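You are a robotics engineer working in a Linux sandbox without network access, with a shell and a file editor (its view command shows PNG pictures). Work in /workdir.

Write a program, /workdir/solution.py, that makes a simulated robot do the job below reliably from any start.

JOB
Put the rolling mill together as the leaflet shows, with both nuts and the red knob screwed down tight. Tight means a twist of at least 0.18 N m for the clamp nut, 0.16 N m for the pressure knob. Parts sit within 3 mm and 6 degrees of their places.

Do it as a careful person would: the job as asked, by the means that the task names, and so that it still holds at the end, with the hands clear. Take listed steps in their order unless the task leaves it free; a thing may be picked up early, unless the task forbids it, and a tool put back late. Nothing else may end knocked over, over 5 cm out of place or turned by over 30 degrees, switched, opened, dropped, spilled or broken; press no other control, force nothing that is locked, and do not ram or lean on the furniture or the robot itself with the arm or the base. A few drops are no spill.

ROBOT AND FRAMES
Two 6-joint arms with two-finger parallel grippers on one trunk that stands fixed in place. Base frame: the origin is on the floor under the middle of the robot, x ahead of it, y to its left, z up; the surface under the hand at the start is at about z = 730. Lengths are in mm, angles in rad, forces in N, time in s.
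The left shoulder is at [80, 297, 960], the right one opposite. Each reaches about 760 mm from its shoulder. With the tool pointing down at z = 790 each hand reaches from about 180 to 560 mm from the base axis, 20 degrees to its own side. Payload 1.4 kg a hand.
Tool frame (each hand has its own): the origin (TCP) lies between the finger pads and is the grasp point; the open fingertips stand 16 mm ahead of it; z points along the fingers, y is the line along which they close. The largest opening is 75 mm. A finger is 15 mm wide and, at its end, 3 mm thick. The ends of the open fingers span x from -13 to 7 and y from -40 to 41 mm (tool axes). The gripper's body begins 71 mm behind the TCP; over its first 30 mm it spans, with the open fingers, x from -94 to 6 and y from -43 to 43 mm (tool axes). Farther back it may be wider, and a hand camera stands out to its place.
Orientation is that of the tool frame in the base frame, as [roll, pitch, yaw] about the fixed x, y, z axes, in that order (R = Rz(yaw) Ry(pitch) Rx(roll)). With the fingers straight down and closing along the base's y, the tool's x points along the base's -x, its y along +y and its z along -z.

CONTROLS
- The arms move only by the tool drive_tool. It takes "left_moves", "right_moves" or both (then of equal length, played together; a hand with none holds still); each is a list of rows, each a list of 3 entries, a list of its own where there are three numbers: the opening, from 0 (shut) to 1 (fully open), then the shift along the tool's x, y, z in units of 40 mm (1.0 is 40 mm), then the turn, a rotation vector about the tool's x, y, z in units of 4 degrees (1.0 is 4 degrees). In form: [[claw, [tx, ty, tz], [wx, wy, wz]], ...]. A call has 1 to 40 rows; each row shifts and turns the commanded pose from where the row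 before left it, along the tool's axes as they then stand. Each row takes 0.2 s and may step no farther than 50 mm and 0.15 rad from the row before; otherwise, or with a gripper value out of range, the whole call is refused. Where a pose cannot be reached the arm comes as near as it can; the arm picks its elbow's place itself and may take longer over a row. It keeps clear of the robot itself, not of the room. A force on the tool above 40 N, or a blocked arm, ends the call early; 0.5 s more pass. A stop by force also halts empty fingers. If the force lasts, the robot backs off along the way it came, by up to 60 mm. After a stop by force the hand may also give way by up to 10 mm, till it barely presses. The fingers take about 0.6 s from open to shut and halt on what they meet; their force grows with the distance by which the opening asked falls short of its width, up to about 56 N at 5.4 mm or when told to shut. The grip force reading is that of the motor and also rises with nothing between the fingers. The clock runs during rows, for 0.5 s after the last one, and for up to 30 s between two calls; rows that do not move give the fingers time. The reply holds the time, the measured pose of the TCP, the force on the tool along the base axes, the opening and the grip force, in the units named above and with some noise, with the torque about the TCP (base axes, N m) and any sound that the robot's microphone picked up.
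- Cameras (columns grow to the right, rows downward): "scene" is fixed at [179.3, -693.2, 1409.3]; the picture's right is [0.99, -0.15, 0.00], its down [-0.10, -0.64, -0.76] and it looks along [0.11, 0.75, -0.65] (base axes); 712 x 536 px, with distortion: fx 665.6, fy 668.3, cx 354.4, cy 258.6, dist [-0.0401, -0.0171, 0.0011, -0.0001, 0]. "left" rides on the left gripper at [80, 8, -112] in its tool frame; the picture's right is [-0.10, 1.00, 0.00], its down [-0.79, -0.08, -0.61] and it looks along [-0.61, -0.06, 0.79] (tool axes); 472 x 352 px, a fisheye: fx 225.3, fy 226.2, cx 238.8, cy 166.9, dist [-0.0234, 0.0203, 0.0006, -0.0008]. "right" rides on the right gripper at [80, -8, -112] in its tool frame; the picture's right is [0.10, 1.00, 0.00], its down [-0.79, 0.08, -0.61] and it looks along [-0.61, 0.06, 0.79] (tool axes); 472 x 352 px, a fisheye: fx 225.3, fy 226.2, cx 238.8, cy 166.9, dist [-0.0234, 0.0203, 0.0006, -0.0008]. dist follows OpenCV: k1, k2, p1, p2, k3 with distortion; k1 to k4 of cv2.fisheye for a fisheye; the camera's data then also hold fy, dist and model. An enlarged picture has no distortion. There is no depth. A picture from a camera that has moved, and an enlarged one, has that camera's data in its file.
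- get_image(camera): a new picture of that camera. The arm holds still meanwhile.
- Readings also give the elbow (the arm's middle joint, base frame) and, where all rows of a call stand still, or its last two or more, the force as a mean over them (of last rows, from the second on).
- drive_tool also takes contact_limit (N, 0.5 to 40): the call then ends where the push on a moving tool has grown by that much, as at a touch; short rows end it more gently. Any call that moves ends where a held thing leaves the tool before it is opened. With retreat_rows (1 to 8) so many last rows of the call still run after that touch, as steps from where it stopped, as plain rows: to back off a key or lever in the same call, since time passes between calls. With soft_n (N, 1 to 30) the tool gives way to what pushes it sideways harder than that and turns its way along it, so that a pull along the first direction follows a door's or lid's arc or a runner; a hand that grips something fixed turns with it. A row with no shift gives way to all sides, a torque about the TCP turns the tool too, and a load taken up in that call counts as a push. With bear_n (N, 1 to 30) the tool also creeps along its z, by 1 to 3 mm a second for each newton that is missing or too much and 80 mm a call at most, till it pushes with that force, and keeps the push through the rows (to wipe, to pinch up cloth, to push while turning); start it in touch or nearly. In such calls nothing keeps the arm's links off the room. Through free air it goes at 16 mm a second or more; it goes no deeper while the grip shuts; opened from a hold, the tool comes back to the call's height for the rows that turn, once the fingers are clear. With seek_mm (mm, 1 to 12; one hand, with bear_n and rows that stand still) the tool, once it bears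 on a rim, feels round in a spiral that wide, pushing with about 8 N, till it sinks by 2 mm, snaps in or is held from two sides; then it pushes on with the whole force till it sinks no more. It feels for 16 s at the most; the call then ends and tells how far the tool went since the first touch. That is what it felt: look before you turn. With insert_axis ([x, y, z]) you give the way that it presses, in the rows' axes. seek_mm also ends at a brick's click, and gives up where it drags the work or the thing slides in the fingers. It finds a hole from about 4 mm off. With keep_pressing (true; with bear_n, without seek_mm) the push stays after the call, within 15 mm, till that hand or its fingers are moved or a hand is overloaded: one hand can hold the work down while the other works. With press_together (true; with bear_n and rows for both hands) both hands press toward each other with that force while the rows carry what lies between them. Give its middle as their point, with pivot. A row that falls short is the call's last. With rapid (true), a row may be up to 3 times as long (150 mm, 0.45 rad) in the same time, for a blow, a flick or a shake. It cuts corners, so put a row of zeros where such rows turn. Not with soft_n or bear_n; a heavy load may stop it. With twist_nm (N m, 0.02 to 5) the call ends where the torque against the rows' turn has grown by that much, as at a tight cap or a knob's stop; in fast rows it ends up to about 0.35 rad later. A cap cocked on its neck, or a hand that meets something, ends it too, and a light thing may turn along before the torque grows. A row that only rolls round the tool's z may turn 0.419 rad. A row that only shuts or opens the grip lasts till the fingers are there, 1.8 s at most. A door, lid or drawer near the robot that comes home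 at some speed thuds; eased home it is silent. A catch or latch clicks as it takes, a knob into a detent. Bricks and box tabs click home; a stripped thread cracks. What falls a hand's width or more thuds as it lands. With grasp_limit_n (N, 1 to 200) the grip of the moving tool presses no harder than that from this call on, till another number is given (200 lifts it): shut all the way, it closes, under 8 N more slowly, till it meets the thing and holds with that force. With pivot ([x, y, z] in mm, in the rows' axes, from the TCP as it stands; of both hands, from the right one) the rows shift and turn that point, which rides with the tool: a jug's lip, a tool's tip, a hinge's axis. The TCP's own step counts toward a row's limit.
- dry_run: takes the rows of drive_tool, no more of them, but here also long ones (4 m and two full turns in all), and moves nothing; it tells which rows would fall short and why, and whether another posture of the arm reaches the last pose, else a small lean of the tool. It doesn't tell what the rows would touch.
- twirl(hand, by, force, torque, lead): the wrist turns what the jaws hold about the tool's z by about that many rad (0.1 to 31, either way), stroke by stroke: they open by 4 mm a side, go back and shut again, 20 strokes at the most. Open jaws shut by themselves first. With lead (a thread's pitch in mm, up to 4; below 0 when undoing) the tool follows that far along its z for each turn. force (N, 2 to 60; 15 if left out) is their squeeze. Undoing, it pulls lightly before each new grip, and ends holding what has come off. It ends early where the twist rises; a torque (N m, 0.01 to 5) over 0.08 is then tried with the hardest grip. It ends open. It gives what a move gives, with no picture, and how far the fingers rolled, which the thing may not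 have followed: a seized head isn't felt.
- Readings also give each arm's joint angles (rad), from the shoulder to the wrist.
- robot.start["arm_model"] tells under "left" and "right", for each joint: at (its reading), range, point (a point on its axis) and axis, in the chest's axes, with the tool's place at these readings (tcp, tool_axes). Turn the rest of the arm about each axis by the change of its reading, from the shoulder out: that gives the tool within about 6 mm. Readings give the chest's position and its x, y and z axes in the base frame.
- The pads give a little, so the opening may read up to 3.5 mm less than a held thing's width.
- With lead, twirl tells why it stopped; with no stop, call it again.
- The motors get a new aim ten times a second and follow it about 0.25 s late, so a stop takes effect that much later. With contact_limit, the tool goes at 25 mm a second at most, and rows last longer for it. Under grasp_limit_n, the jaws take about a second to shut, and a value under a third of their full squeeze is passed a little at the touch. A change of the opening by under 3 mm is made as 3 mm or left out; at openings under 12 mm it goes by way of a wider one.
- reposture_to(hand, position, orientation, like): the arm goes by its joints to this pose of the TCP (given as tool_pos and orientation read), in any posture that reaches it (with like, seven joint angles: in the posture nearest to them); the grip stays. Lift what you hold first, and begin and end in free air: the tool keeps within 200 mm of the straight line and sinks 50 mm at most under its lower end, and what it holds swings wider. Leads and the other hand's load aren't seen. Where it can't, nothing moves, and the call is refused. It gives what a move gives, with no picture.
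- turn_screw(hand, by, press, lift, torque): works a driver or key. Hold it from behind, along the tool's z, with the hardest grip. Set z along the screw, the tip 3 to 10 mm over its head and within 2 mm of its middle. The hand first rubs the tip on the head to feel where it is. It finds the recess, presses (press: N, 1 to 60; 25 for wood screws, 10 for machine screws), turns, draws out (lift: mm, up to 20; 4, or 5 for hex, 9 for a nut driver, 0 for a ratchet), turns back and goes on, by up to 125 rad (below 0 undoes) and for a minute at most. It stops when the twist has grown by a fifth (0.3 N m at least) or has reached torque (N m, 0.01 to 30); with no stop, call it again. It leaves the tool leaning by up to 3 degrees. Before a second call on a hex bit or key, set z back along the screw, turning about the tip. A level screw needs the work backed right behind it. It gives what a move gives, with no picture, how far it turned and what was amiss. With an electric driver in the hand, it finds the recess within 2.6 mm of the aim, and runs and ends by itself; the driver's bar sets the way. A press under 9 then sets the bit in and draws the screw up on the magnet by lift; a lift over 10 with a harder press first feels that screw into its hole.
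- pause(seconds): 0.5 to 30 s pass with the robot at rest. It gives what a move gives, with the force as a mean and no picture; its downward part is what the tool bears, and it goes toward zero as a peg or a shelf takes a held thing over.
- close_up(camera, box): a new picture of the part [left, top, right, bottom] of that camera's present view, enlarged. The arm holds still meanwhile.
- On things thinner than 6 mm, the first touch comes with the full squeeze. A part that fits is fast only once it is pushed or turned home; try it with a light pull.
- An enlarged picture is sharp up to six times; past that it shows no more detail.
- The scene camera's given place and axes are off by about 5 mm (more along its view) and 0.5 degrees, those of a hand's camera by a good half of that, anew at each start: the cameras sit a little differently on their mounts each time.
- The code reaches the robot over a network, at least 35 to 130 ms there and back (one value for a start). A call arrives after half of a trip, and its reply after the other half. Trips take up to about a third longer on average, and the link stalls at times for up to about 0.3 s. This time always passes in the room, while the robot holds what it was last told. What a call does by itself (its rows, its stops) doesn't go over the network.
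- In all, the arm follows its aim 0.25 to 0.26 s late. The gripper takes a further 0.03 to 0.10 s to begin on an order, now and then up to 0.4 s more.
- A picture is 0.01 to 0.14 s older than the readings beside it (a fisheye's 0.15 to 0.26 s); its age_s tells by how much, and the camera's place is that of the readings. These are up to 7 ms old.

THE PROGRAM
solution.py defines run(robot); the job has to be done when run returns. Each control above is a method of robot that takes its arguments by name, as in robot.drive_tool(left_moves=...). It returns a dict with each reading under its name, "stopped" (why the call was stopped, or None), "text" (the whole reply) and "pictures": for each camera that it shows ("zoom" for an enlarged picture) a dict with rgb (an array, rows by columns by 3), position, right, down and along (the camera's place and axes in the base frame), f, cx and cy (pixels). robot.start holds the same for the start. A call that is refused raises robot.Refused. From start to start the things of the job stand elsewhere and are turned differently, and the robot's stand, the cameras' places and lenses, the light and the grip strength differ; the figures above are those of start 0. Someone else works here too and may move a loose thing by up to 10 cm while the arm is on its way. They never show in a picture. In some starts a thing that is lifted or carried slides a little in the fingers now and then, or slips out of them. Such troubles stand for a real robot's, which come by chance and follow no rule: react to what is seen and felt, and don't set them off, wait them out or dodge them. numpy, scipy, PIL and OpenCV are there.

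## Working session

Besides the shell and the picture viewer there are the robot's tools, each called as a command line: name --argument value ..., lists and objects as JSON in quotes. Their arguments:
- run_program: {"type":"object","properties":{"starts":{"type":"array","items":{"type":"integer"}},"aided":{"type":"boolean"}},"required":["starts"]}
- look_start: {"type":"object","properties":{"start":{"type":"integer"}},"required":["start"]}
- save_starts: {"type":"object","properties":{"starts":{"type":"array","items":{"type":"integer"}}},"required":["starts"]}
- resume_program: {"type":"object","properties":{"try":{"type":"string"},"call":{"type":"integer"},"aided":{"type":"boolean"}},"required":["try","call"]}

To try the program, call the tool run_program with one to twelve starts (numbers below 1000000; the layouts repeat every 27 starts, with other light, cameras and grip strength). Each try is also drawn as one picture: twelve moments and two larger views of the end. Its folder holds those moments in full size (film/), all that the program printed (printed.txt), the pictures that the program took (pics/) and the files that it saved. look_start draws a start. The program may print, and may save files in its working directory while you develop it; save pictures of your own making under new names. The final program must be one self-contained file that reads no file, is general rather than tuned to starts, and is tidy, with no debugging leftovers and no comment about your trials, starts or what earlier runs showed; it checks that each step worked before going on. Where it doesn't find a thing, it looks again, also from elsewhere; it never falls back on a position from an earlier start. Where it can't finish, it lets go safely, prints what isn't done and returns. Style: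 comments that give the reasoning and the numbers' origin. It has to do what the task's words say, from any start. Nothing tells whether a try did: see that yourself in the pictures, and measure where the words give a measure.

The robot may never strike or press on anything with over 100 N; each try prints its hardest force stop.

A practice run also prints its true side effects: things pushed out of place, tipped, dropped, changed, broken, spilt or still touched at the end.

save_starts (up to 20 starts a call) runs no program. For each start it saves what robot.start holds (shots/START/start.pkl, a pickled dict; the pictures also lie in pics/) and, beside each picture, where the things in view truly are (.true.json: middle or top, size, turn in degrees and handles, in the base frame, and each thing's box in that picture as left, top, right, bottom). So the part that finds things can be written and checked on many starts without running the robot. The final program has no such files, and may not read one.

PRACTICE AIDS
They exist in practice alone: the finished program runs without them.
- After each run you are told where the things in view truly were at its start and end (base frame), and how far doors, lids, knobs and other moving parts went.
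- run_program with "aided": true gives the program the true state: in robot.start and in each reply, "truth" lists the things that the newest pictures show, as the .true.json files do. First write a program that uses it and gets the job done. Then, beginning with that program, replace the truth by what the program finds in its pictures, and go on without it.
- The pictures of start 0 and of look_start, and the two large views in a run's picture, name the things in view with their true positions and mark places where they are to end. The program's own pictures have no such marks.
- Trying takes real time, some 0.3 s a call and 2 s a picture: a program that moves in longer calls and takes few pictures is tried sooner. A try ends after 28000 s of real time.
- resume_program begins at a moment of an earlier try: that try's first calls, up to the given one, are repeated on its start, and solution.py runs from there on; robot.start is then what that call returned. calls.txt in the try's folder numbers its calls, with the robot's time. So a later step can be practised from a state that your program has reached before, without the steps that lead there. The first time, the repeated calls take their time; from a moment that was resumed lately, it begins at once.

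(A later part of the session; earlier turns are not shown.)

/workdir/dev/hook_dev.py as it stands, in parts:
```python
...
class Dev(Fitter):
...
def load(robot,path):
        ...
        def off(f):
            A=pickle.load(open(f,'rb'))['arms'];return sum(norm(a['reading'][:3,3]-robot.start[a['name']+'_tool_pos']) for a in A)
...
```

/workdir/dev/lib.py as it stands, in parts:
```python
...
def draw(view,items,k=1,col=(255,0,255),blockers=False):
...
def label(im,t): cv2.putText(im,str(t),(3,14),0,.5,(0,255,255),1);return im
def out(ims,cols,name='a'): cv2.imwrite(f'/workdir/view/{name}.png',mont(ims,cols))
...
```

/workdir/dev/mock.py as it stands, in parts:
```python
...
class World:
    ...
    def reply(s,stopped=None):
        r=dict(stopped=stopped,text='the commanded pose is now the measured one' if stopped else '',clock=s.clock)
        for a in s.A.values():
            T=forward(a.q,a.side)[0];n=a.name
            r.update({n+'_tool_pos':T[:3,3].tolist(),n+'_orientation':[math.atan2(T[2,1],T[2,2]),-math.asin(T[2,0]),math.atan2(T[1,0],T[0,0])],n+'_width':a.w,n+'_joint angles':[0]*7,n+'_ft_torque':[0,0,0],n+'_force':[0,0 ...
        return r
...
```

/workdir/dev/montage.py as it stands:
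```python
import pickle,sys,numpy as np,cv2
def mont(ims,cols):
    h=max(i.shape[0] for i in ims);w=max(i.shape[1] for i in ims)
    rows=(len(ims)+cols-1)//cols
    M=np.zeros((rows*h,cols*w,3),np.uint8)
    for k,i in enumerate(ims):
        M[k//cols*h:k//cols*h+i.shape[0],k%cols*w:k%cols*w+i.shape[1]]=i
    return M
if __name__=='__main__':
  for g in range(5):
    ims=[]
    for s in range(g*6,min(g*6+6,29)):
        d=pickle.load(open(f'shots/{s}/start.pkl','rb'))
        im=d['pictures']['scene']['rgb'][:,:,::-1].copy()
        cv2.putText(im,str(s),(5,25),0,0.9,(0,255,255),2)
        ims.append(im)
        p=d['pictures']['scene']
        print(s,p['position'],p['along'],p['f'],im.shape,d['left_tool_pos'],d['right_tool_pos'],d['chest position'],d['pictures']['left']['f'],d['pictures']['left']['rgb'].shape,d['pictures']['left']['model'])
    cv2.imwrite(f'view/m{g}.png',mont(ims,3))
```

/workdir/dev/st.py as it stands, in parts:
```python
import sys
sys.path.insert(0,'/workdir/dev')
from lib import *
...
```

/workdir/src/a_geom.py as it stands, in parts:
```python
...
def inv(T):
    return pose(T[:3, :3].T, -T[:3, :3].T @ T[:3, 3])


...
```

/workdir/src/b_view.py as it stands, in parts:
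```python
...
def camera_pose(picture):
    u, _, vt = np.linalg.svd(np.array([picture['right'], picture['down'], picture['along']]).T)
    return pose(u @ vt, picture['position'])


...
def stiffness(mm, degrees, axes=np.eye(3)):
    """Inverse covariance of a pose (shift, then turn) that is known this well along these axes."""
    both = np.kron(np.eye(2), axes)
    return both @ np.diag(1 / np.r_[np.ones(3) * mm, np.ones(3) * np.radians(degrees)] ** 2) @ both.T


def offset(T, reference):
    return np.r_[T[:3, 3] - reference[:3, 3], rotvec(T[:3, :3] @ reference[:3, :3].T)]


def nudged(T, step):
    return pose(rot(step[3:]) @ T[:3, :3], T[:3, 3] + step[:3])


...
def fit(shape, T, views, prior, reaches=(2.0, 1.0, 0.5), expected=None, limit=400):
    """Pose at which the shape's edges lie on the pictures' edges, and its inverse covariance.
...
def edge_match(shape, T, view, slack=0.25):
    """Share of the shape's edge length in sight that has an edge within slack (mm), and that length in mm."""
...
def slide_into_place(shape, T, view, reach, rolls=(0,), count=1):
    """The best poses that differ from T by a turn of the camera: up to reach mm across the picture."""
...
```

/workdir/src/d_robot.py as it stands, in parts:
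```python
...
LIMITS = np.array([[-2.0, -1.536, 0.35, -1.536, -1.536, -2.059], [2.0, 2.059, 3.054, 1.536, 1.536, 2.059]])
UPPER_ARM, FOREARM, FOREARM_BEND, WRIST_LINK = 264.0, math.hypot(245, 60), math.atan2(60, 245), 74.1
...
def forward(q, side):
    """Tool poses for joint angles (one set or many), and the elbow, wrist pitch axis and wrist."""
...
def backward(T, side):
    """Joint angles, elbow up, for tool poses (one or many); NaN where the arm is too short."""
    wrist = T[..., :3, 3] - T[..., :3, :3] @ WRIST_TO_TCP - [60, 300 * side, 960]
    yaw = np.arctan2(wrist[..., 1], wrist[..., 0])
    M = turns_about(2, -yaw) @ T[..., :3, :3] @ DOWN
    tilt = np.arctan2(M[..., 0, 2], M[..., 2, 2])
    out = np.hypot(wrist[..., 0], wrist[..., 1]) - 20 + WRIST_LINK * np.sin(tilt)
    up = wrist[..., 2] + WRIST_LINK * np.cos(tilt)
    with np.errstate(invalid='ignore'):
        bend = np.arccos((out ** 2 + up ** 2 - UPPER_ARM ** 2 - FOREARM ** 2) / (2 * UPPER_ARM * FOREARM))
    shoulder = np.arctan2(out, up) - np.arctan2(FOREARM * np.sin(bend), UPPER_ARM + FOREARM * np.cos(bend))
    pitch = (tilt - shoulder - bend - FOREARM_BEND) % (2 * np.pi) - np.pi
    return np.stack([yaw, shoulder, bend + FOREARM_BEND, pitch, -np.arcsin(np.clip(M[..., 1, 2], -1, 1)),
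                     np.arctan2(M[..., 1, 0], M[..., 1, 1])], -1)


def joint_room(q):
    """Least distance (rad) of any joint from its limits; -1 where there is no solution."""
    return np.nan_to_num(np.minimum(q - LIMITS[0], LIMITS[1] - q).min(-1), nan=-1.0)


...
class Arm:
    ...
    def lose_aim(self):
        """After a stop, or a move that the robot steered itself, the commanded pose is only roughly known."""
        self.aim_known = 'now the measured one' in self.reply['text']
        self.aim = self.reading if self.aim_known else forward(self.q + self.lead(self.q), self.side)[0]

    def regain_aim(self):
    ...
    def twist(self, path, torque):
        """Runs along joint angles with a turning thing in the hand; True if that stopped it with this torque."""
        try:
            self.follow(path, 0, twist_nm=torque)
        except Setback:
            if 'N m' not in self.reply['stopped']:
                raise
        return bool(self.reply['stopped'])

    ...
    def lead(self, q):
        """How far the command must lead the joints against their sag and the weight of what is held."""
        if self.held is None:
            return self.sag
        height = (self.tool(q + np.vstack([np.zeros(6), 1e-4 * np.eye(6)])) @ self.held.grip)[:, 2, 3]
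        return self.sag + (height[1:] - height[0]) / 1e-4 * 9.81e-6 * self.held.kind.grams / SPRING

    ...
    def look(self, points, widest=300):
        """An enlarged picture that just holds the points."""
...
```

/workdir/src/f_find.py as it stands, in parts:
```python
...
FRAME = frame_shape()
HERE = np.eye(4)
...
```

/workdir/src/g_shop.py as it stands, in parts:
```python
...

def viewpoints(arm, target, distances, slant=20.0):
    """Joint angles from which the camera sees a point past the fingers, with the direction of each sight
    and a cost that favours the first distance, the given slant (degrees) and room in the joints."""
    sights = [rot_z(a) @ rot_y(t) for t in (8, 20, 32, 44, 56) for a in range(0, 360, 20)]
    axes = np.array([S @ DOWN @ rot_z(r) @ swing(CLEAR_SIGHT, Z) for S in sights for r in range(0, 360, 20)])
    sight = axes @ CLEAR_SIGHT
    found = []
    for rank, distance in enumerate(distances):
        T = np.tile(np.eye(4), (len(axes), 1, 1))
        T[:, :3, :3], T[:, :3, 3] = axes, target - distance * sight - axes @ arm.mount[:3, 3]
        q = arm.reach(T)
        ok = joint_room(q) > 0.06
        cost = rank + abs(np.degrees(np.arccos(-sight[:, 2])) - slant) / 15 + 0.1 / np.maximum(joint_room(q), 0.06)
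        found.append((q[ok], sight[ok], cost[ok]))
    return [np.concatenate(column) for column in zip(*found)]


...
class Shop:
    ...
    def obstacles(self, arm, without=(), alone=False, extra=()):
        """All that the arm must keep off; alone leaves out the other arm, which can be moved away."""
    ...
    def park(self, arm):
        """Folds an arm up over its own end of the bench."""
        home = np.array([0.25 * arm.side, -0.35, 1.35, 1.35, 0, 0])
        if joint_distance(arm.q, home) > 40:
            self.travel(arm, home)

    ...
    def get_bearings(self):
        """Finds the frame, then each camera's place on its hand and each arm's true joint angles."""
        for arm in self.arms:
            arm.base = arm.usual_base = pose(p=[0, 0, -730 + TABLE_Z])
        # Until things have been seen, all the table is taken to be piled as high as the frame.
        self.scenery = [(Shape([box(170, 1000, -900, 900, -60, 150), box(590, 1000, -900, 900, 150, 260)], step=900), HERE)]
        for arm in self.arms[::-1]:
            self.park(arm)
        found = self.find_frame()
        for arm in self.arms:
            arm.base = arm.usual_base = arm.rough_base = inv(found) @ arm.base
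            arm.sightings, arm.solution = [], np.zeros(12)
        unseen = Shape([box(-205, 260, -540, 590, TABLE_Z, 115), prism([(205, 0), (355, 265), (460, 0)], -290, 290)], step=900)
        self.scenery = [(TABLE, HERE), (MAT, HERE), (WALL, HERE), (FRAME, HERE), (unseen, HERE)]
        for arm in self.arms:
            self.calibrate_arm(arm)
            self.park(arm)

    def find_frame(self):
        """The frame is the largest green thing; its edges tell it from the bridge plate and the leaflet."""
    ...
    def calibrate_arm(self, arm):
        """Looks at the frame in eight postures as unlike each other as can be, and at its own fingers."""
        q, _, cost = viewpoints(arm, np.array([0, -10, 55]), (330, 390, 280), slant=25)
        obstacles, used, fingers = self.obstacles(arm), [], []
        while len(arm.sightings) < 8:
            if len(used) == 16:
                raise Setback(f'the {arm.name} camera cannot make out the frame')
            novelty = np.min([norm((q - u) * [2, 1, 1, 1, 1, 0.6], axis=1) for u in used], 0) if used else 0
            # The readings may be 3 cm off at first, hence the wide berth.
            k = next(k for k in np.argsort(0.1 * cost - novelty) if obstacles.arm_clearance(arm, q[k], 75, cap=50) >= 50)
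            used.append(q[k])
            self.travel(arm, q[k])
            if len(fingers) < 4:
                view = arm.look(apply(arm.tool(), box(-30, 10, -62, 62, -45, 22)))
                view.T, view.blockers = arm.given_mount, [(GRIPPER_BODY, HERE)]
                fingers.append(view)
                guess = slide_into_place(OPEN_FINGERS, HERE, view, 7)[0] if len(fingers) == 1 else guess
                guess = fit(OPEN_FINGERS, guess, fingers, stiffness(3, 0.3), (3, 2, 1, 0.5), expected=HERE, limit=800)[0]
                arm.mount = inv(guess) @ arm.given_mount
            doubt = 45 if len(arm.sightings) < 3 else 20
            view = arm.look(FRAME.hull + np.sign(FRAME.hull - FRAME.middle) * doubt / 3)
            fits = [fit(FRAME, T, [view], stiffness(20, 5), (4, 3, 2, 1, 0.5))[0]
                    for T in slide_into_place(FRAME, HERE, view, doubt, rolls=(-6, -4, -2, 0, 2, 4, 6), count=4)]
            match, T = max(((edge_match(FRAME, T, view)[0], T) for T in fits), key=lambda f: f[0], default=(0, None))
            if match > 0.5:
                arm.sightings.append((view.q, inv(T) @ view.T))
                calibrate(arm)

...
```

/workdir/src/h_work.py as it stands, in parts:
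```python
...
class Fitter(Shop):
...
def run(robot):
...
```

```bash
cd /workdir && grep -c "reposture" runs/02*/log.txt; grep -A12 "reposture" runs/021_start1/log.txt | cut -c1-200 | head -30; awk '/STEP 13 /,/STEP 14 /' runs/024_start21/log.txt | uniq -c | cut -c1-200 | head; awk '/STEP 13 /,/STEP 14 /' runs/024_start3/log.txt | grep -v "bearing #\|fit #" | cut -c1-200 | head -70
```

```text
runs/020_start1/log.txt:0
runs/020_start2/log.txt:0
runs/020_start20/log.txt:0
runs/020_start21/log.txt:0
runs/021_start1/log.txt:0
runs/022_start1/log.txt:0
runs/023_start1/log.txt:0
runs/024_start0/log.txt:0
runs/024_start21/log.txt:0
runs/024_start3/log.txt:0
runs/024_start5/log.txt:0
      1 c714 STEP 13 clamp nut real 1971 cpu 278 sim 1560 {'drive_tool': 1417, 'close_up': 213}
      8 c714 SETBACK no way to take the clamp nut was found
      1 c714 STEP 14 clamp nut real 1971 cpu 278 sim 1560 {'drive_tool': 1417, 'close_up': 213}
c674 STEP 13 clamp nut real 1831 cpu 211 sim 1539 {'drive_tool': 1362, 'close_up': 199}
c674 route clamp nut l tilt9 x[-1.  -0.   0.1] w24+22 s0 @[-173. -228.   16.] > l tilt60 x[0.4 0.4 0.9] w24+16 s0 @[ 18. -47. 158.]
c678 near [1.  0.3 0.4]
c680 near [0.7 1.7 0.6]
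c681 width 22.50 23.90
c689 SAG left clamp nut [-780.0, 681.0, 1671.0, 751.0, 1058.0, -1595.0] [0.6, -3.2, -8.8, 7.6, 16.8, 4.1]
c691 lined up [-0.3 -0.4 -2.4 -0.4  0.3 -0.1] [ 0.2 -1.4 -4.8  2.3  3.   1.2]
c692 advance 13.67 [-1.  -0.8  9.3  1.5 -1.3 -0.2]
c694 advance 13.67 [ 2.2 -1.4 10.4  0.5 -1.7  0.1]
c696 advance 13.67 [-0.6 -1.3  2.7  0.4 -0.5 -0.2]
c698 jam [-0.7 -1.7  3.3  0.5 -0.3 -0.7]
c700 SAG left clamp nut [-779.0, 689.0, 1664.0, 759.0, 1064.0, -1579.0] [0.4, -3.4, -7.1, 3.0, 7.4, 1.3]
c702 lined up [ 0.5  2.1 -0.5  0.2 -0.6  0.1] [ 0.2 -1.5 -5.2  2.5  2.3  1.2]
c703 SAG left clamp nut [-781.0, 690.0, 1656.0, 770.0, 1060.0, -1581.0] [-0.1, -2.8, -6.6, -0.9, 1.8, -0.1]
c705 lined up [ 0.5  2.1  1.4  0.4 -0.3  0.1] [ 0.1 -1.3 -5.3  1.5  0.1  0.8]
c706 SAG left clamp nut [-783.0, 691.0, 1653.0, 773.0, 1060.0, -1577.0] [-2.0, -1.5, -6.1, 6.1, 1.4, 2.3]
c708 lined up [ 1.7  0.7  2.1  0.  -0.7  0.2] [-0.5 -0.8 -5.2  2.9 -1.5  1.3]
c709 SAG left clamp nut [-783.0, 690.0, 1657.0, 771.0, 1060.0, -1579.0] [0.1, -5.2, -2.2, -5.9, -2.3, -5.9]
c711 lined up [-0.   0.3  1.1  0.4 -0.4  0.1] [-0.3 -1.5 -4.   0.2 -3.8 -0.9]
c712 advance 17.08 [ 0.7  0.1 10.3  0.9 -1.2 -0.1]
c714 advance 17.08 [-1.1 -0.3  0.9  0.4 -0.  -0.3]
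c716 end [-0.6 -0.1  1.  -0.1 -0.2 -0.2]
c721 measure 0.94 201.26 [ 0.1 -1.1 -0.9  0.1  0.   0. ] -4.11
c724 measure 0.93 187.85 [-0.3 -0.6 -0.5  0.3 -0.3  0. ] -3.07
c727 measure 0.92 211.50 [-0.   1.   1.6  0.2  0.   0. ] -4.13
c727 arc left 216 15.00
c729 TRUTH [(' nut', [473.0, 140.0, 884.0], -56.0, 0)]
c731 near [2.  0.9 2.8]
c733 near [0.6 0.2 1.5]
c735 TRUTH [(' nut', [473.0, 140.0, 884.0], -56.0, 0)]
c735 near [4.1 0.2 0.5]
c736 SAG left None [-393.0, 709.0, 1166.0, 1304.0, 270.0, 1785.0] [-2.1, 0.7, 5.3, -1.5, 2.4, 1.8]
c737 TRUTH [(' nut', [473.0, 140.0, 884.0], -56.0, 0)]
c737 near [0.2 1.8 2.6]
c739 STROKE 0 [ 20.  -45.3 147.1] False 22.50 [0.01, -0.06, 0.07] 154.01
c742 TRUTH [(' nut', [473.0, 140.0, 884.0], 96.0, 0)]
c742 near [2.9 0.6 0.3]
c744 STROKE 1 [ 19.7 -46.4 146.9] False 22.50 [0.11, 0.16, 0.07] 154.75
c747 TRUTH [(' nut', [473.0, 140.0, 883.0], -112.0, 0)]
c747 near [2.  1.3 1.4]
c749 STROKE 2 [ 19.4 -46.2 145.8] False 22.50 [0.03, -0.07, 0.06] 154.42
c752 TRUTH [(' nut', [473.0, 140.0, 883.0], 42.0, 0)]
c752 near [1.7 0.5 1.3]
c754 STROKE 3 [ 19.5 -46.3 145.3] False 22.50 [0.05, -0.06, 0.08] 154.54
c757 TRUTH [(' nut', [473.0, 140.0, 882.0], -165.0, 0)]
c757 near [1.9 1.6 0.8]
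c759 STROKE 4 [ 19.7 -46.6 144.6] False 22.80 [0.0, -0.07, 0.08] 154.59
c762 TRUTH [(' nut', [473.0, 140.0, 882.0], -12.0, 0)]
c762 near [1.4 0.3 0.4]
c764 STROKE 5 [ 20.  -46.4 144.4] False 22.50 [0.13, 0.01, 0.03] 154.45
c767 TRUTH [(' nut', [473.0, 140.0, 881.0], 141.0, 0)]
c767 near [1.4 2.  1.6]
c769 STROKE 6 [ 19.4 -46.4 143.6] False 22.50 [0.08, 0.02, 0.06] 152.73
c772 TRUTH [(' nut', [473.0, 140.0, 880.0], -68.0, 0)]
c772 near [2.2 1.6 1.1]
c774 STROKE 7 [ 19.7 -46.5 143.2] False 22.50 [-0.07, -0.16, 0.07] 154.48
c777 TRUTH [(' nut', [473.0, 140.0, 880.0], 86.0, 0)]
c777 near [1.2 0.6 1.1]
c779 STROKE 8 [ 19.7 -46.3 142.2] False 22.20 [-0.11, -0.29, 0.09] 154.35
c782 TRUTH [(' nut', [473.0, 140.0, 879.0], -121.0, 0)]
c782 near [1.9 1.1 0.4]
c784 STROKE 9 [ 19.3 -46.4 141.7] False 22.80 [0.0, -0.11, 0.05] 154.44
c787 TRUTH [(' nut', [473.0, 140.0, 879.0], 32.0, 0)]
c787 near [1.9 0.1 1.6]
c789 REPLY drive_tool stopped in row 16 (left hand): the torque grew by the amount asked; the commanded pose is now the measured one []
c791 SETBACK the left arm was stopped: stopped in row 16 (left hand): the torque grew by the amount asked; the commanded pose is now the measured one
c793 measure 0.88 197.34 [-0.3  0.2 -6.4  0.4 -0.1  0. ] -1.85
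c796 measure 0.89 187.94 [-0.3 -0.1 -6.7  0.1  0.   0. ] -2.04
c799 measure 0.94 207.45 [-0.2  0.4 -5.9  0.2  0.1  0. ] -2.32
c799 arc left 216 15.00
```

```bash
cd /workdir && ls runs/024_start5 runs/024_start5/pics | head -80 | tr '\n' ' '; tail -5 runs/024_start5/calls.txt | cut -c1-200
```

```text
runs/024_start5: calls.txt film film.png log.txt pics printed.txt solution.py  runs/024_start5/pics: 000_left.json 000_left.png 000_right.json 000_right.png 000_scene.json 000_scene.png 006_zoom.json 006_zoom.png 011_zoom.json 011_zoom.png 012_zoom.json 012_zoom.png 016_zoom.json 016_zoom.png 017_zoom.json 017_zoom.png 020_zoom.json 020_zoom.png 021_zoom.json 021_zoom.png 024_zoom.json 024_zoom.png 025_zoom.json 025_zoom.png 028_zoom.json 028_zoom.png 031_zoom.json 031_zoom.png 033_zoom.json 033_zoom.png 036_zoom.json 036_zoom.png 039_zoom.json 039_zoom.png 044_zoom.json 044_zoom.png 045_zoom.json 045_zoom.png 049_zoom.json 049_zoom.png 050_zoom.json 050_zoom.png 053_zoom.json 053_zoom.png 054_zoom.json 054_zoom.png 057_zoom.json 057_zoom.png 058_zoom.json 058_zoom.png 061_zoom.json 061_zoom.png 064_zoom.json 064_zoom.png 067_zoom.json 067_zoom.png 070_zoom.json 070_zoom.png 072_zoom.json 072_zoom.png 075_zoom.json 075_zoom.png 077_zoom.json 077_zoom.png 080_zoom.json 080_zoom.png 082_zoom.json 082_zoom.png 085_zoom.json 085_zoom.png 62 176.7 s close_up
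63 184.9 s drive_tool
64 185.1 s close_up
65 191.5 s drive_tool
66 191.6 s close_up
```

```bash
cd /workdir && python - <<'EOF'
import sys,cv2
sys.path.insert(0,'dev')
from montage import mont
ims=[]
for n in [6,45,50,54,58,61,64,67,70,72,75,77,80,82,85]:
    im=cv2.resize(cv2.imread(f'runs/024_start5/pics/{n:03d}_zoom.png'),(260,260));cv2.putText(im,str(n),(3,16),0,.6,(0,255,255),1);ims.append(im)
cv2.imwrite('view/a.png',mont(ims,5))
EOF
```

```text
(no output)
```

View /workdir/view/a.png

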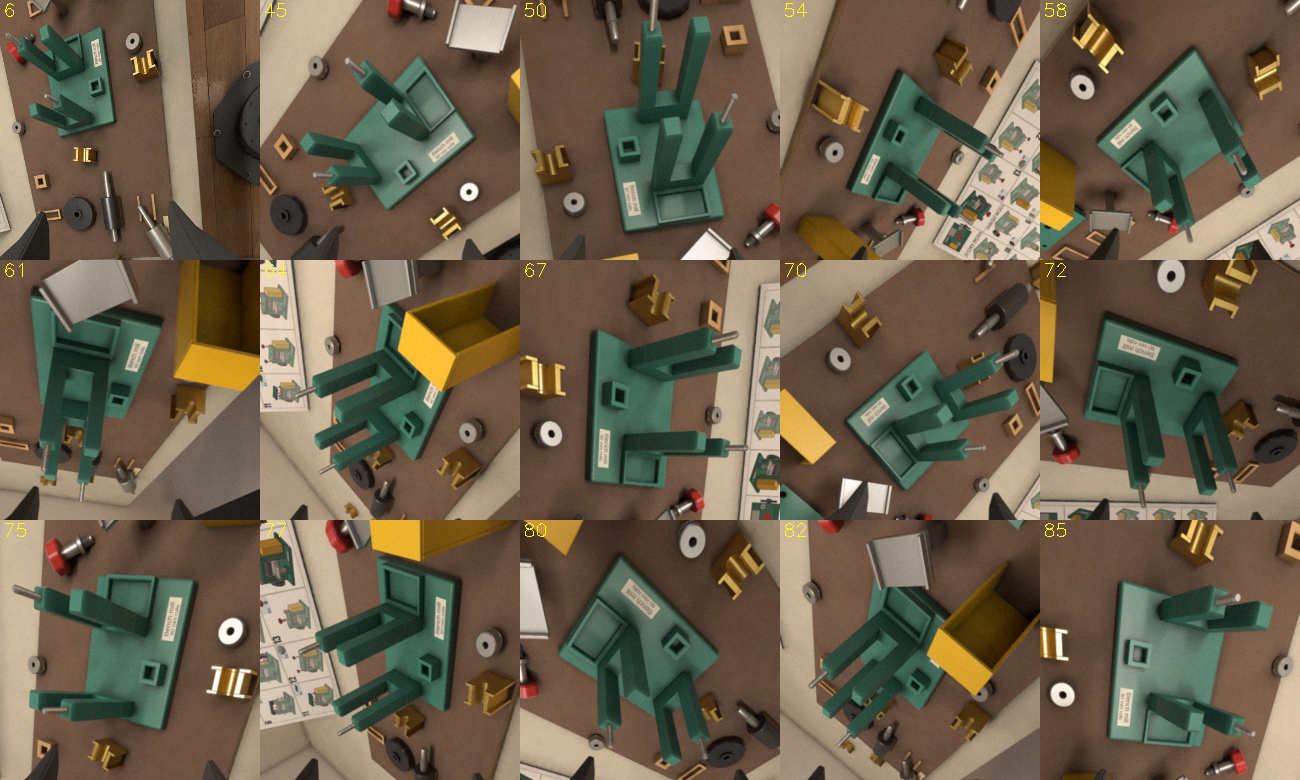

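```bash
cd /workdir && cat > dev/recal.py <<'EOF'
import sys;sys.path.insert(0,'/workdir/dev')
from st import *
def pic(run,n):
    d=json.load(open(f'/workdir/runs/{run}/pics/{n:03d}_zoom.json'));d['rgb']=cv2.imread(f'/workdir/runs/{run}/pics/{n:03d}_zoom.png')[:,:,::-1].copy();return d
def replay(run):
    s=int(run.split('start')[1]);start=pickle.load(open(f'/workdir/shots/{s%27}/start.pkl','rb'))
    ns=iter(sorted(int(f.split('/')[-1].split('_')[0]) for f in glob.glob(f'/workdir/runs/{run}/pics/*_zoom.png')))
    robot=types.SimpleNamespace(start=start,close_up=lambda **k:dict(pictures=dict(zoom=pic(run,next(ns)))))
    shop=Fitter(robot)
    def travel(arm,q): arm.q=q
    shop.travel=travel
    return shop
if __name__=='__main__':
    import lib
    shop=replay(sys.argv[1]);ims=[]
    def note(tag,*w):
        if w and isinstance(w[0],View): ims.append(label(cv2.resize(draw(w[0],w[1]),(330,330),interpolation=cv2.INTER_AREA),'%d %.2f'%(len(ims),w[2])));w=w[2:]
        print(tag,*[np.round(x,2) for x in w])
    lib.note=note
    try: shop.get_bearings()
    except (Setback,StopIteration) as e: print(e)
    out(ims[int(sys.argv[2]):int(sys.argv[2])+8],4)
EOF
python - <<'EOF'
p='/workdir/src/g_shop.py';s=open(p).read()
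s=s.replace("""            if match > 0.5:
                arm.sightings""","""            note('cal', view, [(FRAME, T)], match, offset(T, HERE) * [1, 1, 1, 57, 57, 57])
            if match > 0.5:
                arm.sightings""")
open(p,'w').write(s)
EOF
cat runs/024_start5/pics/045_zoom.json; OMP_NUM_THREADS=1 python dev/recal.py 024_start5 9
```

```text
{"position": [379.5, -98.1, 1102.6], "right": [-0.5799, -0.7573, -0.3001], "down": [-0.8108, 0.5009, 0.3027], "along": [-0.079, 0.4189, -0.9046], "f": 462.9, "cx": 252.2, "cy": 477.1, "age_s": 0.226}cal 0.34 [29.87 28.68  7.34  5.96 -4.23 -0.3 ]
cal 0.52 [22.2   8.52 -6.46  0.74  0.53  1.81]
cal 0.67 [  9.88  27.36 -20.67   6.74   1.3   -0.72]
cal 0.68 [ 3.4   1.6  -0.87  0.23  0.11  0.26]
cal 0.72 [-0.57  0.63 -1.4   0.4  -0.01 -0.13]
cal 0.7 [-4.32  1.58  1.55  0.16 -0.04 -0.21]
cal 0.7 [ 0.71  0.9  -1.73  0.03  0.21 -0.05]
cal 0.67 [ 1.51 -1.25 -1.53 -0.22  0.29 -0.26]
cal 0.74 [-5.    1.84  0.51  0.05  0.16 -0.14]
cal 0.36 [22.71 -2.69  2.08 -1.94 -4.54  5.28]
cal 0.3 [28.38 12.25  0.82  0.69 -3.9   1.03]
cal 0.35 [ 6.91  5.81  4.18 -2.61  1.09  3.05]
cal 0.38 [18.31  3.02  0.26 -1.86 -0.38  4.36]
cal 0.28 [28.79  6.7   0.47 -0.24  0.93 -2.43]
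cal 0.27 [16.8  -6.31 -6.78 -2.15  1.3   1.74]
cal 0.32 [ 9.   10.18  6.87  0.47 -0.77  5.17]
cal 0.32 [23.79 10.15  6.07  0.49 -3.88  1.35]
cal 0.43 [18.19  4.63 -3.86 -0.64  0.58  4.47]
cal 0.42 [28.08 -1.5   1.05 -2.87 -0.62  4.06]
cal 0.38 [20.85 -7.83 -4.02 -3.08 -0.16  3.87]
cal 0.42 [21.32  3.6  -1.78 -1.27  0.91  4.5 ]
cal 0.25 [26.99  4.83 -1.83  0.5   1.17 -5.35]
cal 0.54 [20.91  8.99 -8.81 -0.35  1.08  5.21]
cal 0.62 [-3.19 -2.21 -2.44 -0.46  1.15 -0.19]
cal 0.63 [ 4.11 -3.8  -0.02 -0.28  0.99 -0.56]
the right camera cannot make out the frame
```

View /workdir/view/a.png

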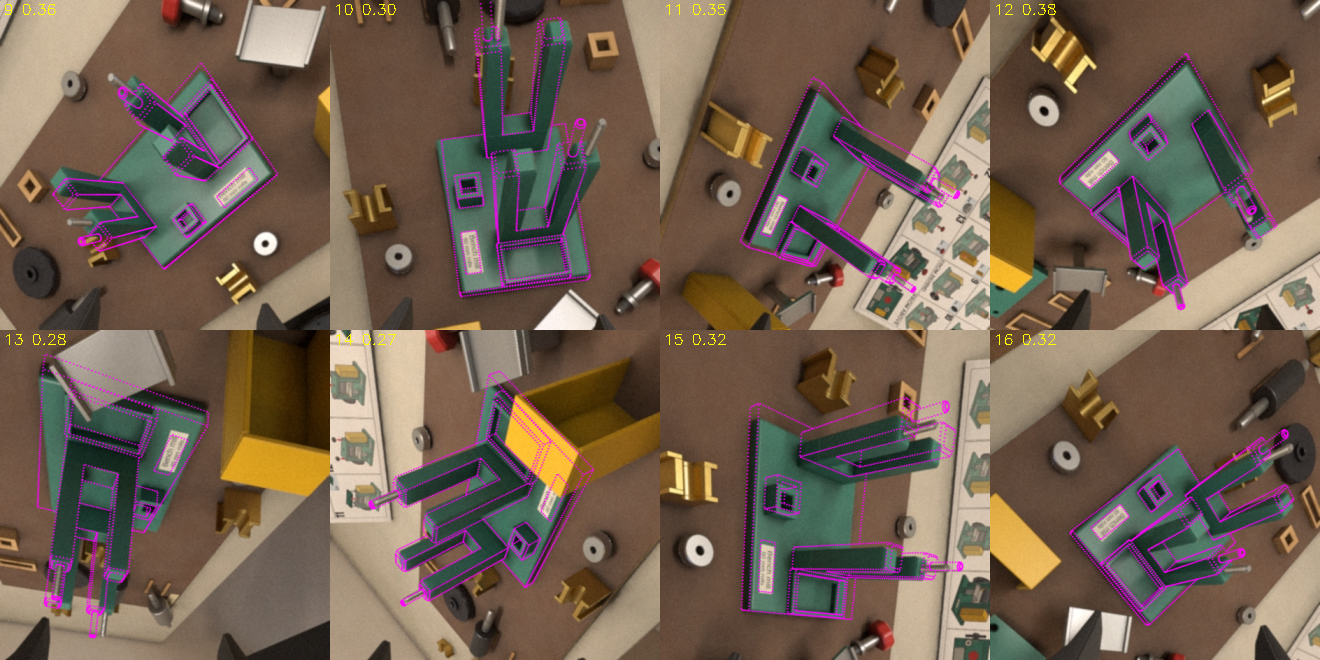

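```bash
cd /workdir && python - <<'EOF'
p='/workdir/src/g_shop.py';s=open(p).read()
old=s[s.index("            fits = [fit(FRAME, T, [view], stiffness(20, 5), (4, 3, 2, 1, 0.5))[0]"):s.index("            note('cal'")]
s=s.replace(old,"            match, T = sight_frame(view, HERE, doubt)\n")
s=s.replace('''def viewpoints(arm, target''','''def sight_frame(view, expected, doubt):
    """Match and pose of the frame, up to doubt mm off.  Its many parallel edges trap a fit, so that starts over often."""
    rng, best, steady = np.random.default_rng(0), (0.0, expected), 0
    for k in range(50):
        shove = rng.normal(size=6) * np.repeat([doubt / 3.5, doubt / 1200], 3) * min(k, 1)
        for T in slide_into_place(FRAME, nudged(best[1] if k % 3 else expected, shove), view, doubt, rolls=range(-6, 7, 2)):
            T = fit(FRAME, T, [view], stiffness(30, 8), (6, 5, 4, 3, 2, 1, 0.5))[0]
            match = edge_match(FRAME, T, view)[0]
            steady = 0 if match > best[0] + 0.02 else steady + (match > best[0] - 0.02)
            best = max(best, (match, T), key=lambda found: found[0])
        if best[0] > 0.5 and steady >= 2:
            break
    return best


def viewpoints(arm, target''')
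s=s.replace('''        found = self.find_frame()
        for arm in self.arms:
            arm.base = arm.usual_base = arm.rough_base = inv(found) @ arm.base
            arm.sightings, arm.solution = [], np.zeros(12)
''','''        base = inv(self.find_frame()) @ self.arms[0].base
''')
s=s.replace('''        for arm in self.arms:
            self.calibrate_arm(arm)
            self.park(arm)
''','''        for k, arm in enumerate(self.arms):
            for waiting in self.arms[k:]:
                waiting.base = waiting.usual_base = waiting.rough_base = base
            self.calibrate_arm(arm)
            self.park(arm)
            base = arm.base
''')
s=s.replace('''        obstacles, used, fingers = self.obstacles(arm), [], []
''','''        obstacles, used, fingers = self.obstacles(arm), [], []
        arm.sightings, arm.solution = [], np.zeros(12)
''')
open(p,'w').write(s)
EOF
time OMP_NUM_THREADS=1 python dev/recal.py 024_start5 0 | cut -c1-70;  time OMP_NUM_THREADS=1 python dev/recal.py 024_start3 0 | cut -c1-70
```

```text
cal 0.71 [36.49 29.56 -1.22  5.98  1.84  0.04]
cal 0.7 [ 1.93  5.13  2.79 -1.1  -1.85  0.63]
cal 0.67 [-0.63 -1.28 -3.53 -0.24  0.3  -0.1 ]
cal 0.68 [ 1.45  2.07 -0.89  0.22 -0.07  0.42]
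cal 0.72 [ 2.87  0.06 -0.07  0.22 -0.34  0.22]
cal 0.7 [-3.15 -0.52  1.15 -0.02  0.17 -0.06]
cal 0.7 [ 1.2   0.74 -1.82  0.07  0.17 -0.2 ]
cal 0.65 [-1.58  0.02 -0.37 -0.11  0.44  0.06]
cal 0.59 [-27.44   4.36 -12.74  -1.72   2.15   1.26]
cal 0.62 [  5.07 -16.74  -7.97   0.27  -0.16  -1.1 ]
cal 0.63 [ 9.08 -7.21 -6.04  1.16 -0.36  0.19]
cal 0.65 [ 5.72 -0.54  7.45  0.61  0.1  -0.37]
cal 0.62 [ 3.55 -0.03  5.85  0.28 -0.1   0.01]
cal 0.59 [-5.48  9.68  8.93 -0.56  0.83  0.35]
cal 0.51 [-8.71 11.74  1.17 -0.26  0.77  0.28]
cal 0.64 [ 2.1  -3.02 -4.06  0.48  0.16  0.18]
cal 0.62 [ 0.43 -4.61  5.68  0.06 -0.96  0.3 ]
cal 0.66 [-1.65  6.47 -5.98  0.64 -0.02  0.38]
cal 0.65 [-0.59 -2.73 -0.52 -0.33 -0.16 -0.2 ]
cal 0.62 [-1.09  2.97 -0.69  0.37  0.11  0.24]
cal 0.67 [-0.37 -3.02 -0.11 -0.42  0.52 -0.35]
cal 0.64 [-1.67 -2.84 -1.41 -0.5   0.16 -0.03]
cal 0.64 [ 1.98  2.26 -1.33  0.32 -0.13  0.18]
cal 0.68 [-2.95 -1.78  2.42 -0.36  0.46  0.08]
cal 0.68 [13.21  2.19 14.36  1.48 -1.42 -2.44]
cal 0.64 [-7.17  6.98 -7.99 -0.21  3.22  0.21]
cal 0.62 [-2.67  2.76 -1.06  0.26  0.56  0.31]
cal 0.59 [ 3.34 -1.38 -1.99 -0.12 -0.23 -0.33]
cal 0.5 [ 0.24 -2.69 -2.69 -0.04 -0.09 -0.14]
cal 0.63 [-1.1   2.02 -0.75  0.22  0.36  0.23]
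cal 0.65 [ 0.71  0.66  1.29  0.09  0.04 -0.06]
cal 0.65 [-0.63  0.57 -0.36 -0.13 -0.21  0.08]/workdir/src/d_robot.py:262: RuntimeWarning: invalid value encountered in cast
  corners = np.r_[middle - half, middle + half].round().astype(int).tolist()

real	0m6.561s
user	0m6.405s
sys	0m0.185s

real	0m8.078s
user	0m7.919s
sys	0m0.177s
```

```bash
cd /workdir && OMP_NUM_THREADS=1 python -W error dev/recal.py 024_start5 0 2>&1 | tail -12 | cut -c1-150; cat > dev/t.py <<'EOF'
import sys;sys.path.insert(0,'/workdir/dev')
from recal import *
shop=replay('024_start5')
for n in [44,45,49,50,53,54,57,58,61,64,67,70]:
    a=shop.arms[1];print(n,backward(camera_pose(pic('024_start5',n))@inv(a.given_mount),-1))
EOF
python dev/t.py
```

```text
  File "/workdir/dev/recal.py", line 20, in <module>
    try: shop.get_bearings()
         ~~~~~~~~~~~~~~~~~^^
  File "/workdir/src/g_shop.py", line 177, in get_bearings
    self.calibrate_arm(arm)
    ~~~~~~~~~~~~~~~~~~^^^^^
  File "/workdir/src/g_shop.py", line 227, in calibrate_arm
    view = arm.look(FRAME.hull + np.sign(FRAME.hull - FRAME.middle) * doubt / 3)
  File "/workdir/src/d_robot.py", line 262, in look
    corners = np.r_[middle - half, middle + half].round().astype(int).tolist()
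              ~~~~~~~~~~~~~~~~~~~~~~~~~~~~~~~~~~~~~~~~~~~~~~~~~~^^^^^
RuntimeWarning: invalid value encountered in cast
44 [ 0.93  0.24  1.7   0.9  -0.34  1.46]
45 [ 0.93  0.24  1.7   0.9  -0.34  1.46]
49 [-0.07  0.35  1.93  0.7   0.78 -1.82]
50 [-0.07  0.35  1.93  0.7   0.78 -1.82]
53 [ 1.04 -0.42  2.45  0.43 -0.6  -1.84]
54 [ 1.04 -0.42  2.45  0.43 -0.6  -1.84]
57 [ 0.68  0.53  1.1   1.28 -0.25 -1.4 ]
58 [ 0.68  0.53  1.1   1.28 -0.25 -1.4 ]
61 [0.11 0.63 1.18 1.33 0.73 1.56]
64 [ 0.5  -0.68  2.66  0.3   0.15  1.33]
67 [ 0.34 -0.59  2.6   0.32  0.2  -1.81]
70 [ 0.02  0.87  0.93  1.4   0.7  -0.7 ]
```

```bash
cd /workdir && python - <<'EOF'
p='/workdir/src/d_robot.py';s=open(p).read()
s=s.replace('''    with np.errstate(invalid='ignore'):
        bend = np.arccos((out ** 2 + up ** 2 - UPPER_ARM ** 2 - FOREARM ** 2) / (2 * UPPER_ARM * FOREARM))
''','''    bend = np.arccos(np.clip((out ** 2 + up ** 2 - UPPER_ARM ** 2 - FOREARM ** 2) / (2 * UPPER_ARM * FOREARM), -1, 1))
''')
s=s.replace('''(one or many); NaN where the arm is too short."""''','''(one or many); where the arm is too short, the elbow is past its limit."""''')
s=s.replace('''    """Least distance (rad) of any joint from its limits; -1 where there is no solution."""
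    return np.nan_to_num(np.minimum(q - LIMITS[0], LIMITS[1] - q).min(-1), nan=-1.0)''','''    """Least distance (rad) of any joint from its limits."""
    return np.minimum(q - LIMITS[0], LIMITS[1] - q).min(-1)''')
s=s.replace("if 'N m' not in self.reply['stopped']:","if 'torque grew' not in self.reply['stopped']:")
s=s.replace('''        self.aim_known = 'now the measured one' in self.reply['text']
        self.aim = self.reading if self.aim_known else forward(self.q + self.lead(self.q), self.side)[0]
''','''        self.aim, self.aim_known = self.reading, False
''')
open(p,'w').write(s)
p='/workdir/src/g_shop.py';s=open(p).read()
s=s.replace('''            doubt = 45 if len(arm.sightings) < 3 else 20
            view = arm.look(FRAME.hull + np.sign(FRAME.hull - FRAME.middle) * doubt / 3)''','''            doubt = max(25, 70 - 15 * len(arm.sightings))
            view = arm.look(FRAME.hull + np.sign(FRAME.hull - FRAME.middle) * doubt / 3)''')
open(p,'w').write(s)
EOF
cat dev/mock.py dev/mockall.sh; for n in 1 12 13 17 18 23 24 3 4 7 8 9; do echo == $n; grep -B9 FAILED mock/$n.txt | cut -c1-110 | uniq -c | tail -4; done; ls mock | wc -l
```

```text
"""Offline smoke test: ideal sight, backlash joints, no contact.  python dev/mock.py RUN [first] [fault]"""
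import sys;sys.path.insert(0,'/workdir/dev')
import lib,types,traceback
from st import *
G=lib.__dict__
class World:
    Refused=RuntimeError
    def __init__(s): s.clock=0;s.calls=0
    def reply(s,stopped=None):
        r=dict(stopped=stopped,text='the commanded pose is now the measured one' if stopped else '',clock=s.clock)
        for a in s.A.values():
            T=forward(a.q,a.side)[0];n=a.name
            r.update({n+'_tool_pos':T[:3,3].tolist(),n+'_orientation':[math.atan2(T[2,1],T[2,2]),-math.asin(T[2,0]),math.atan2(T[1,0],T[0,0])],n+'_width':a.w,n+'_joint angles':[0]*7,n+'_ft_torque':[0,0,0],n+'_force':[0,0,0]})
        return r
    def tool(s,a): return a.base@forward(a.q+a.offsets,a.side)[0]
    def drive_tool(s,left_moves=None,right_moves=None,twist_nm=None,**k):
        a=s.A['left' if left_moves else 'right'];rows=left_moves or right_moves;s.calls+=1;assert len(rows)<=40
        for claw,t,w in rows:
            assert norm(t)*40<=50 and np.radians(4*norm(w))<=.15 and 0<=claw<=1
            a.cmd=a.cmd@pose(rot(np.radians(4*np.array(w))),40*np.array(t));s.clock+=.2
            q=backward(a.cmd,a.side);assert np.isfinite(q).all()
            sag=EMPTY_SAG
            if a.held and claw*75<a.w and not(len(rows)==2 and claw==0):
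                h=(a.base@forward(a.q+a.offsets+np.vstack([np.zeros(6),1e-4*np.eye(6)]),a.side)[0]@a.grip)[:,2,3];sag=sag+(h[1:]-h[0])/1e-4*9.81e-6*a.held.kind.grams/SPRING
            was=s.tool(a);a.q=np.clip(a.q,q-sag-FRICTION*.8,q-sag+FRICTION*.8);T=s.tool(a);w=claw*75
            if a.held and a.held.on is not None:
                a.held.turns-=rotvec(T[:3,:3]@was[:3,:3].T)[2]/6.283;a.held.T=shifted(a.held.on.T,-min(a.held.turns,6)*Z)
                if a.held.turns>6 and twist_nm: a.cmd=forward(a.q,a.side)[0];return s.reply('twist of 0.3 N m')
            elif a.held and w<a.w:
                a.held.T=T@a.grip
                if FAULT and s.rng.random()<FAULT and a.held.T[2,3]>60:
                    p=a.held;a.held=None;a.w=0;at=p.T[:3,3]*[1,1,0]
                    if abs(at[:2]).max()<120: at[1]=np.sign(at[1])*170
                    p.T=shifted(p.kind.rests[0],at+ground_level(at)*Z);print('   DROP',p.kind.name,at.round());a.cmd=forward(a.q,a.side)[0];return s.reply('the held thing left the tool')
            if a.held and w>a.w+2:
                p=a.held;a.held=None
                for seat in SEATS:
                    if seat.kind is p.kind and p.on is None and norm(np.cross(p.T[:3,3]-seat.T[:3,3],unit(seat.way[0])))<4 and norm(p.T[:3,3]-seat.T[:3,3])<seat.slide+6:
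                        p.T=seat.T
                        if seat.twist: p.on=seat;p.turns=0
                        break
            if not a.held and w<a.w:
                for p in s.parts:
                    line=apply(inv(p.T)@T,[(x,y,z) for x in(-14,-8,-3,1,5) for z in range(-8,15,2) if x>finger_cut(z)[0] for y in np.arange(-a.w/2,a.w/2,.25)]).reshape(-1,len(np.arange(-a.w/2,a.w/2,.25)),3)
                    inside=(p.kind.shape.distance(line.reshape(-1,3))<0).reshape(len(line),-1).any(0)
                    if inside.any():
                        i=np.flatnonzero(inside);width=(i[-1]-i[0])*.25
                        if w<width: a.held=p;a.w=width-1;p.T=p.T if p.on else shifted(p.T,-T[:3,1]*((i[-1]+i[0])/8-len(inside)/8));a.grip=inv(T)@p.T;break
            if not a.held: a.w=w
        s.clock+=.6;return s.reply()
    def close_up(s,camera,box):
        a=s.A[camera];T=forward(a.q,a.side)[0]@a.given_mount;s.calls+=1
        return dict(pictures=dict(zoom=dict(rgb=np.zeros((472,472,3),np.uint8),right=T[:3,0],down=T[:3,1],along=T[:3,2],position=T[:3,3],f=100.,cx=236,cy=236)))
    def get_image(s,camera): return dict(s.reply(),**s.close_up(camera,None))
    def pause(s,seconds): s.clock+=seconds;return s.reply()
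def follow_up(view,shape,T,prior,reach,tries=()):
    if shape is FRAME: return HERE,.9,500
    near=[p for p in W.parts if p.kind.shape is shape and norm(p.T[:3,3]-T[:3,3])<reach+6]
    return (near[0].kind.nearest(near[0].T,T),.9,300) if near else (T,.1,300)
def search(views,kinds,known,wanted=lambda p:True):
    return [Guess(p.kind,p.T,.9,100) for p in W.parts if p.kind in kinds and wanted(p.T[:3,3]) and not any(a.held is p for a in W.A.values()) and all(sh is not p.kind.shape or norm(T[:3,3]-p.T[:3,3])>9 for sh,T in known)]
def note(tag,*w):
    if QUIET and tag=='route': return
    if tag=='route': print('  ',w[0],' | '.join(tell(a)+' > '+tell(b) for a,b in w[1]))
    elif tag in('arc','jam') or os.environ.get('V') and tag in('measure','end','lined up'): print('  ',tag,*w)
G.update(follow_up=follow_up,search=search,register=lambda v:None,refine=lambda g,v:g,weigh_pixels=lambda *a:None,likely_places=lambda *a:[],note=note)
import os;QUIET=os.environ.get('Q');run=sys.argv[1];first=int(sys.argv[2]) if len(sys.argv)>2 else 0;FAULT=float(sys.argv[3]) if len(sys.argv)>3 else 0
k0=min([int(f.split('state')[1][:-4]) for f in glob.glob(f'/workdir/runs/{run}/state*.pkl')],default=0)
shop,SEATS=state(run,k0);W=World();W.rng=np.random.default_rng(1);shop.robot=W
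for seat in SEATS[:first]:
    if not seat.part: p=next(p for p in shop.loose() if p.kind is seat.kind);p.T=shifted(seat.T,-6*Z*bool(seat.twist));p.seat=seat;seat.part=p
W.parts=[types.SimpleNamespace(kind=p.kind,T=p.T,on=None) for p in shop.parts]
W.A={a.name:types.SimpleNamespace(name=a.name,side=a.side,q=a.q,cmd=a.aim,w=a.opening,held=None,base=a.base,offsets=a.offsets,given_mount=a.given_mount) for a in shop.arms}
for a in shop.arms: a.robot=W
for k,seat in enumerate(SEATS):
    if k>=first:
        t=time.process_time();c=W.clock;ok=shop.install(seat);print(k,seat.kind.name,'ok' if ok else 'FAILED','cpu %.0f sim %.0f'%(time.process_time()-t,W.clock-c),flush=True)
        if not ok:
            if any(a.held for a in shop.arms): sys.exit()
            p=min((p for p in shop.loose() if p.kind is seat.kind),key=lambda p:not p.sure);w=min(W.parts,key=lambda w:norm(w.T-p.T));w.T=p.T=seat.T;p.seat=seat;seat.part=p
for seat in SEATS[9:12]: print(shop.install(seat))
shop.clear_hands()
print('total sim',W.clock,'calls',W.calls)
mkdir -p /workdir/mock; cd /workdir
echo "$@" | tr ' ' '\n' | xargs -P ${P:-2} -I{} sh -c 'OMP_NUM_THREADS=1 nice timeout 1500 python dev/mock.py {} > mock/{}.txt 2>&1'
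== 1
      1    plain roller l tilt15 z[-0.2  0.1 -1. ] x[-0.3 -1.   0. ] w34+14 s0 @[-150.  185.   25.] > l tilt30 z[ 0.5 
      8 no way to take the plain roller was found
      1 2 plain roller FAILED cpu 3 sim 42
== 12
      1 13 clamp nut ok cpu 8 sim 220
      8 no way to take the clamp nut was found
      1 14 clamp nut FAILED cpu 6 sim 11
== 13
      1    dimpled roller l tilt30 z[ 0.  -0.5 -0.9] x[ 0.1 -0.9  0.5] w34+22 s0 @[174. -91.  17.] > l tilt30 z[-0.   
      1 the dimpled roller cannot be made out in the hand
      7 no way to take the dimpled roller was found
      1 5 dimpled roller FAILED cpu 6 sim 47
== 17
      1    pressure yoke l tilt30 z[ 0.2 -0.4 -0.9] x[-0.4  0.7 -0.5] w26+22 s0 @[-136. -313.   25.] > l tilt30 z[ 0. 
      1 the pressure yoke cannot be made out in the hand
      7 no way to take the pressure yoke was found
      1 6 pressure yoke FAILED cpu 4 sim 95
== 18
      1    pressure yoke l tilt30 z[ 0.1 -0.5 -0.9] x[-0.2  0.8 -0.5] w26+22 s0 @[-134. -216.   27.] > l tilt30 z[ 0. 
      1 the pressure yoke cannot be made out in the hand
      7 no way to take the pressure yoke was found
      1 6 pressure yoke FAILED cpu 3 sim 53
== 23
      1 10 hand wheel ok cpu 1 sim 59
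      8 no way to take the feed rest was found
      1 11 feed rest FAILED cpu 5 sim 7
== 24
      1    dimpled roller l tilt30 z[ 0.4 -0.3 -0.9] x[-0.7  0.5 -0.5] w34+22 s0 @[ -7. 139.  22.] > l tilt30 z[ 0.4  
      1 the dimpled roller cannot be made out in the hand
      7 no way to take the dimpled roller was found
      1 5 dimpled roller FAILED cpu 9 sim 40
== 3
      1    dimpled roller l tilt15 z[ 0.3  0.  -1. ] x[-1.  -0.1 -0.3] w34+22 s0 @[ 88. 367.  13.] > l tilt15 z[-0.   
      1 the dimpled roller cannot be made out in the hand
      7 no way to take the dimpled roller was found
      1 5 dimpled roller FAILED cpu 2 sim 35
== 4
      1 14 clamp nut ok cpu 4 sim 230
      8 no way to take the pressure knob was found
      1 15 pressure knob FAILED cpu 8 sim 8
== 7
      1 0 short bearing block ok cpu 2 sim 54
      8 no way to take the short bearing block was found
      1 1 short bearing block FAILED cpu 6 sim 15
== 8
      1 13 clamp nut ok cpu 4 sim 242
      8 no way to take the clamp nut was found
      1 14 clamp nut FAILED cpu 8 sim 17
== 9
      1 the dimpled roller cannot be made out in the hand
      1    dimpled roller hand > r tilt13 z[-0.   0.2 -1. ] x[ 0.  -1.  -0.2] w34+16 s6 @[ -0. -12.  80.]
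      1 the dimpled roller cannot be made out in the hand
      1 5 dimpled roller FAILED cpu 16 sim 119
27
```

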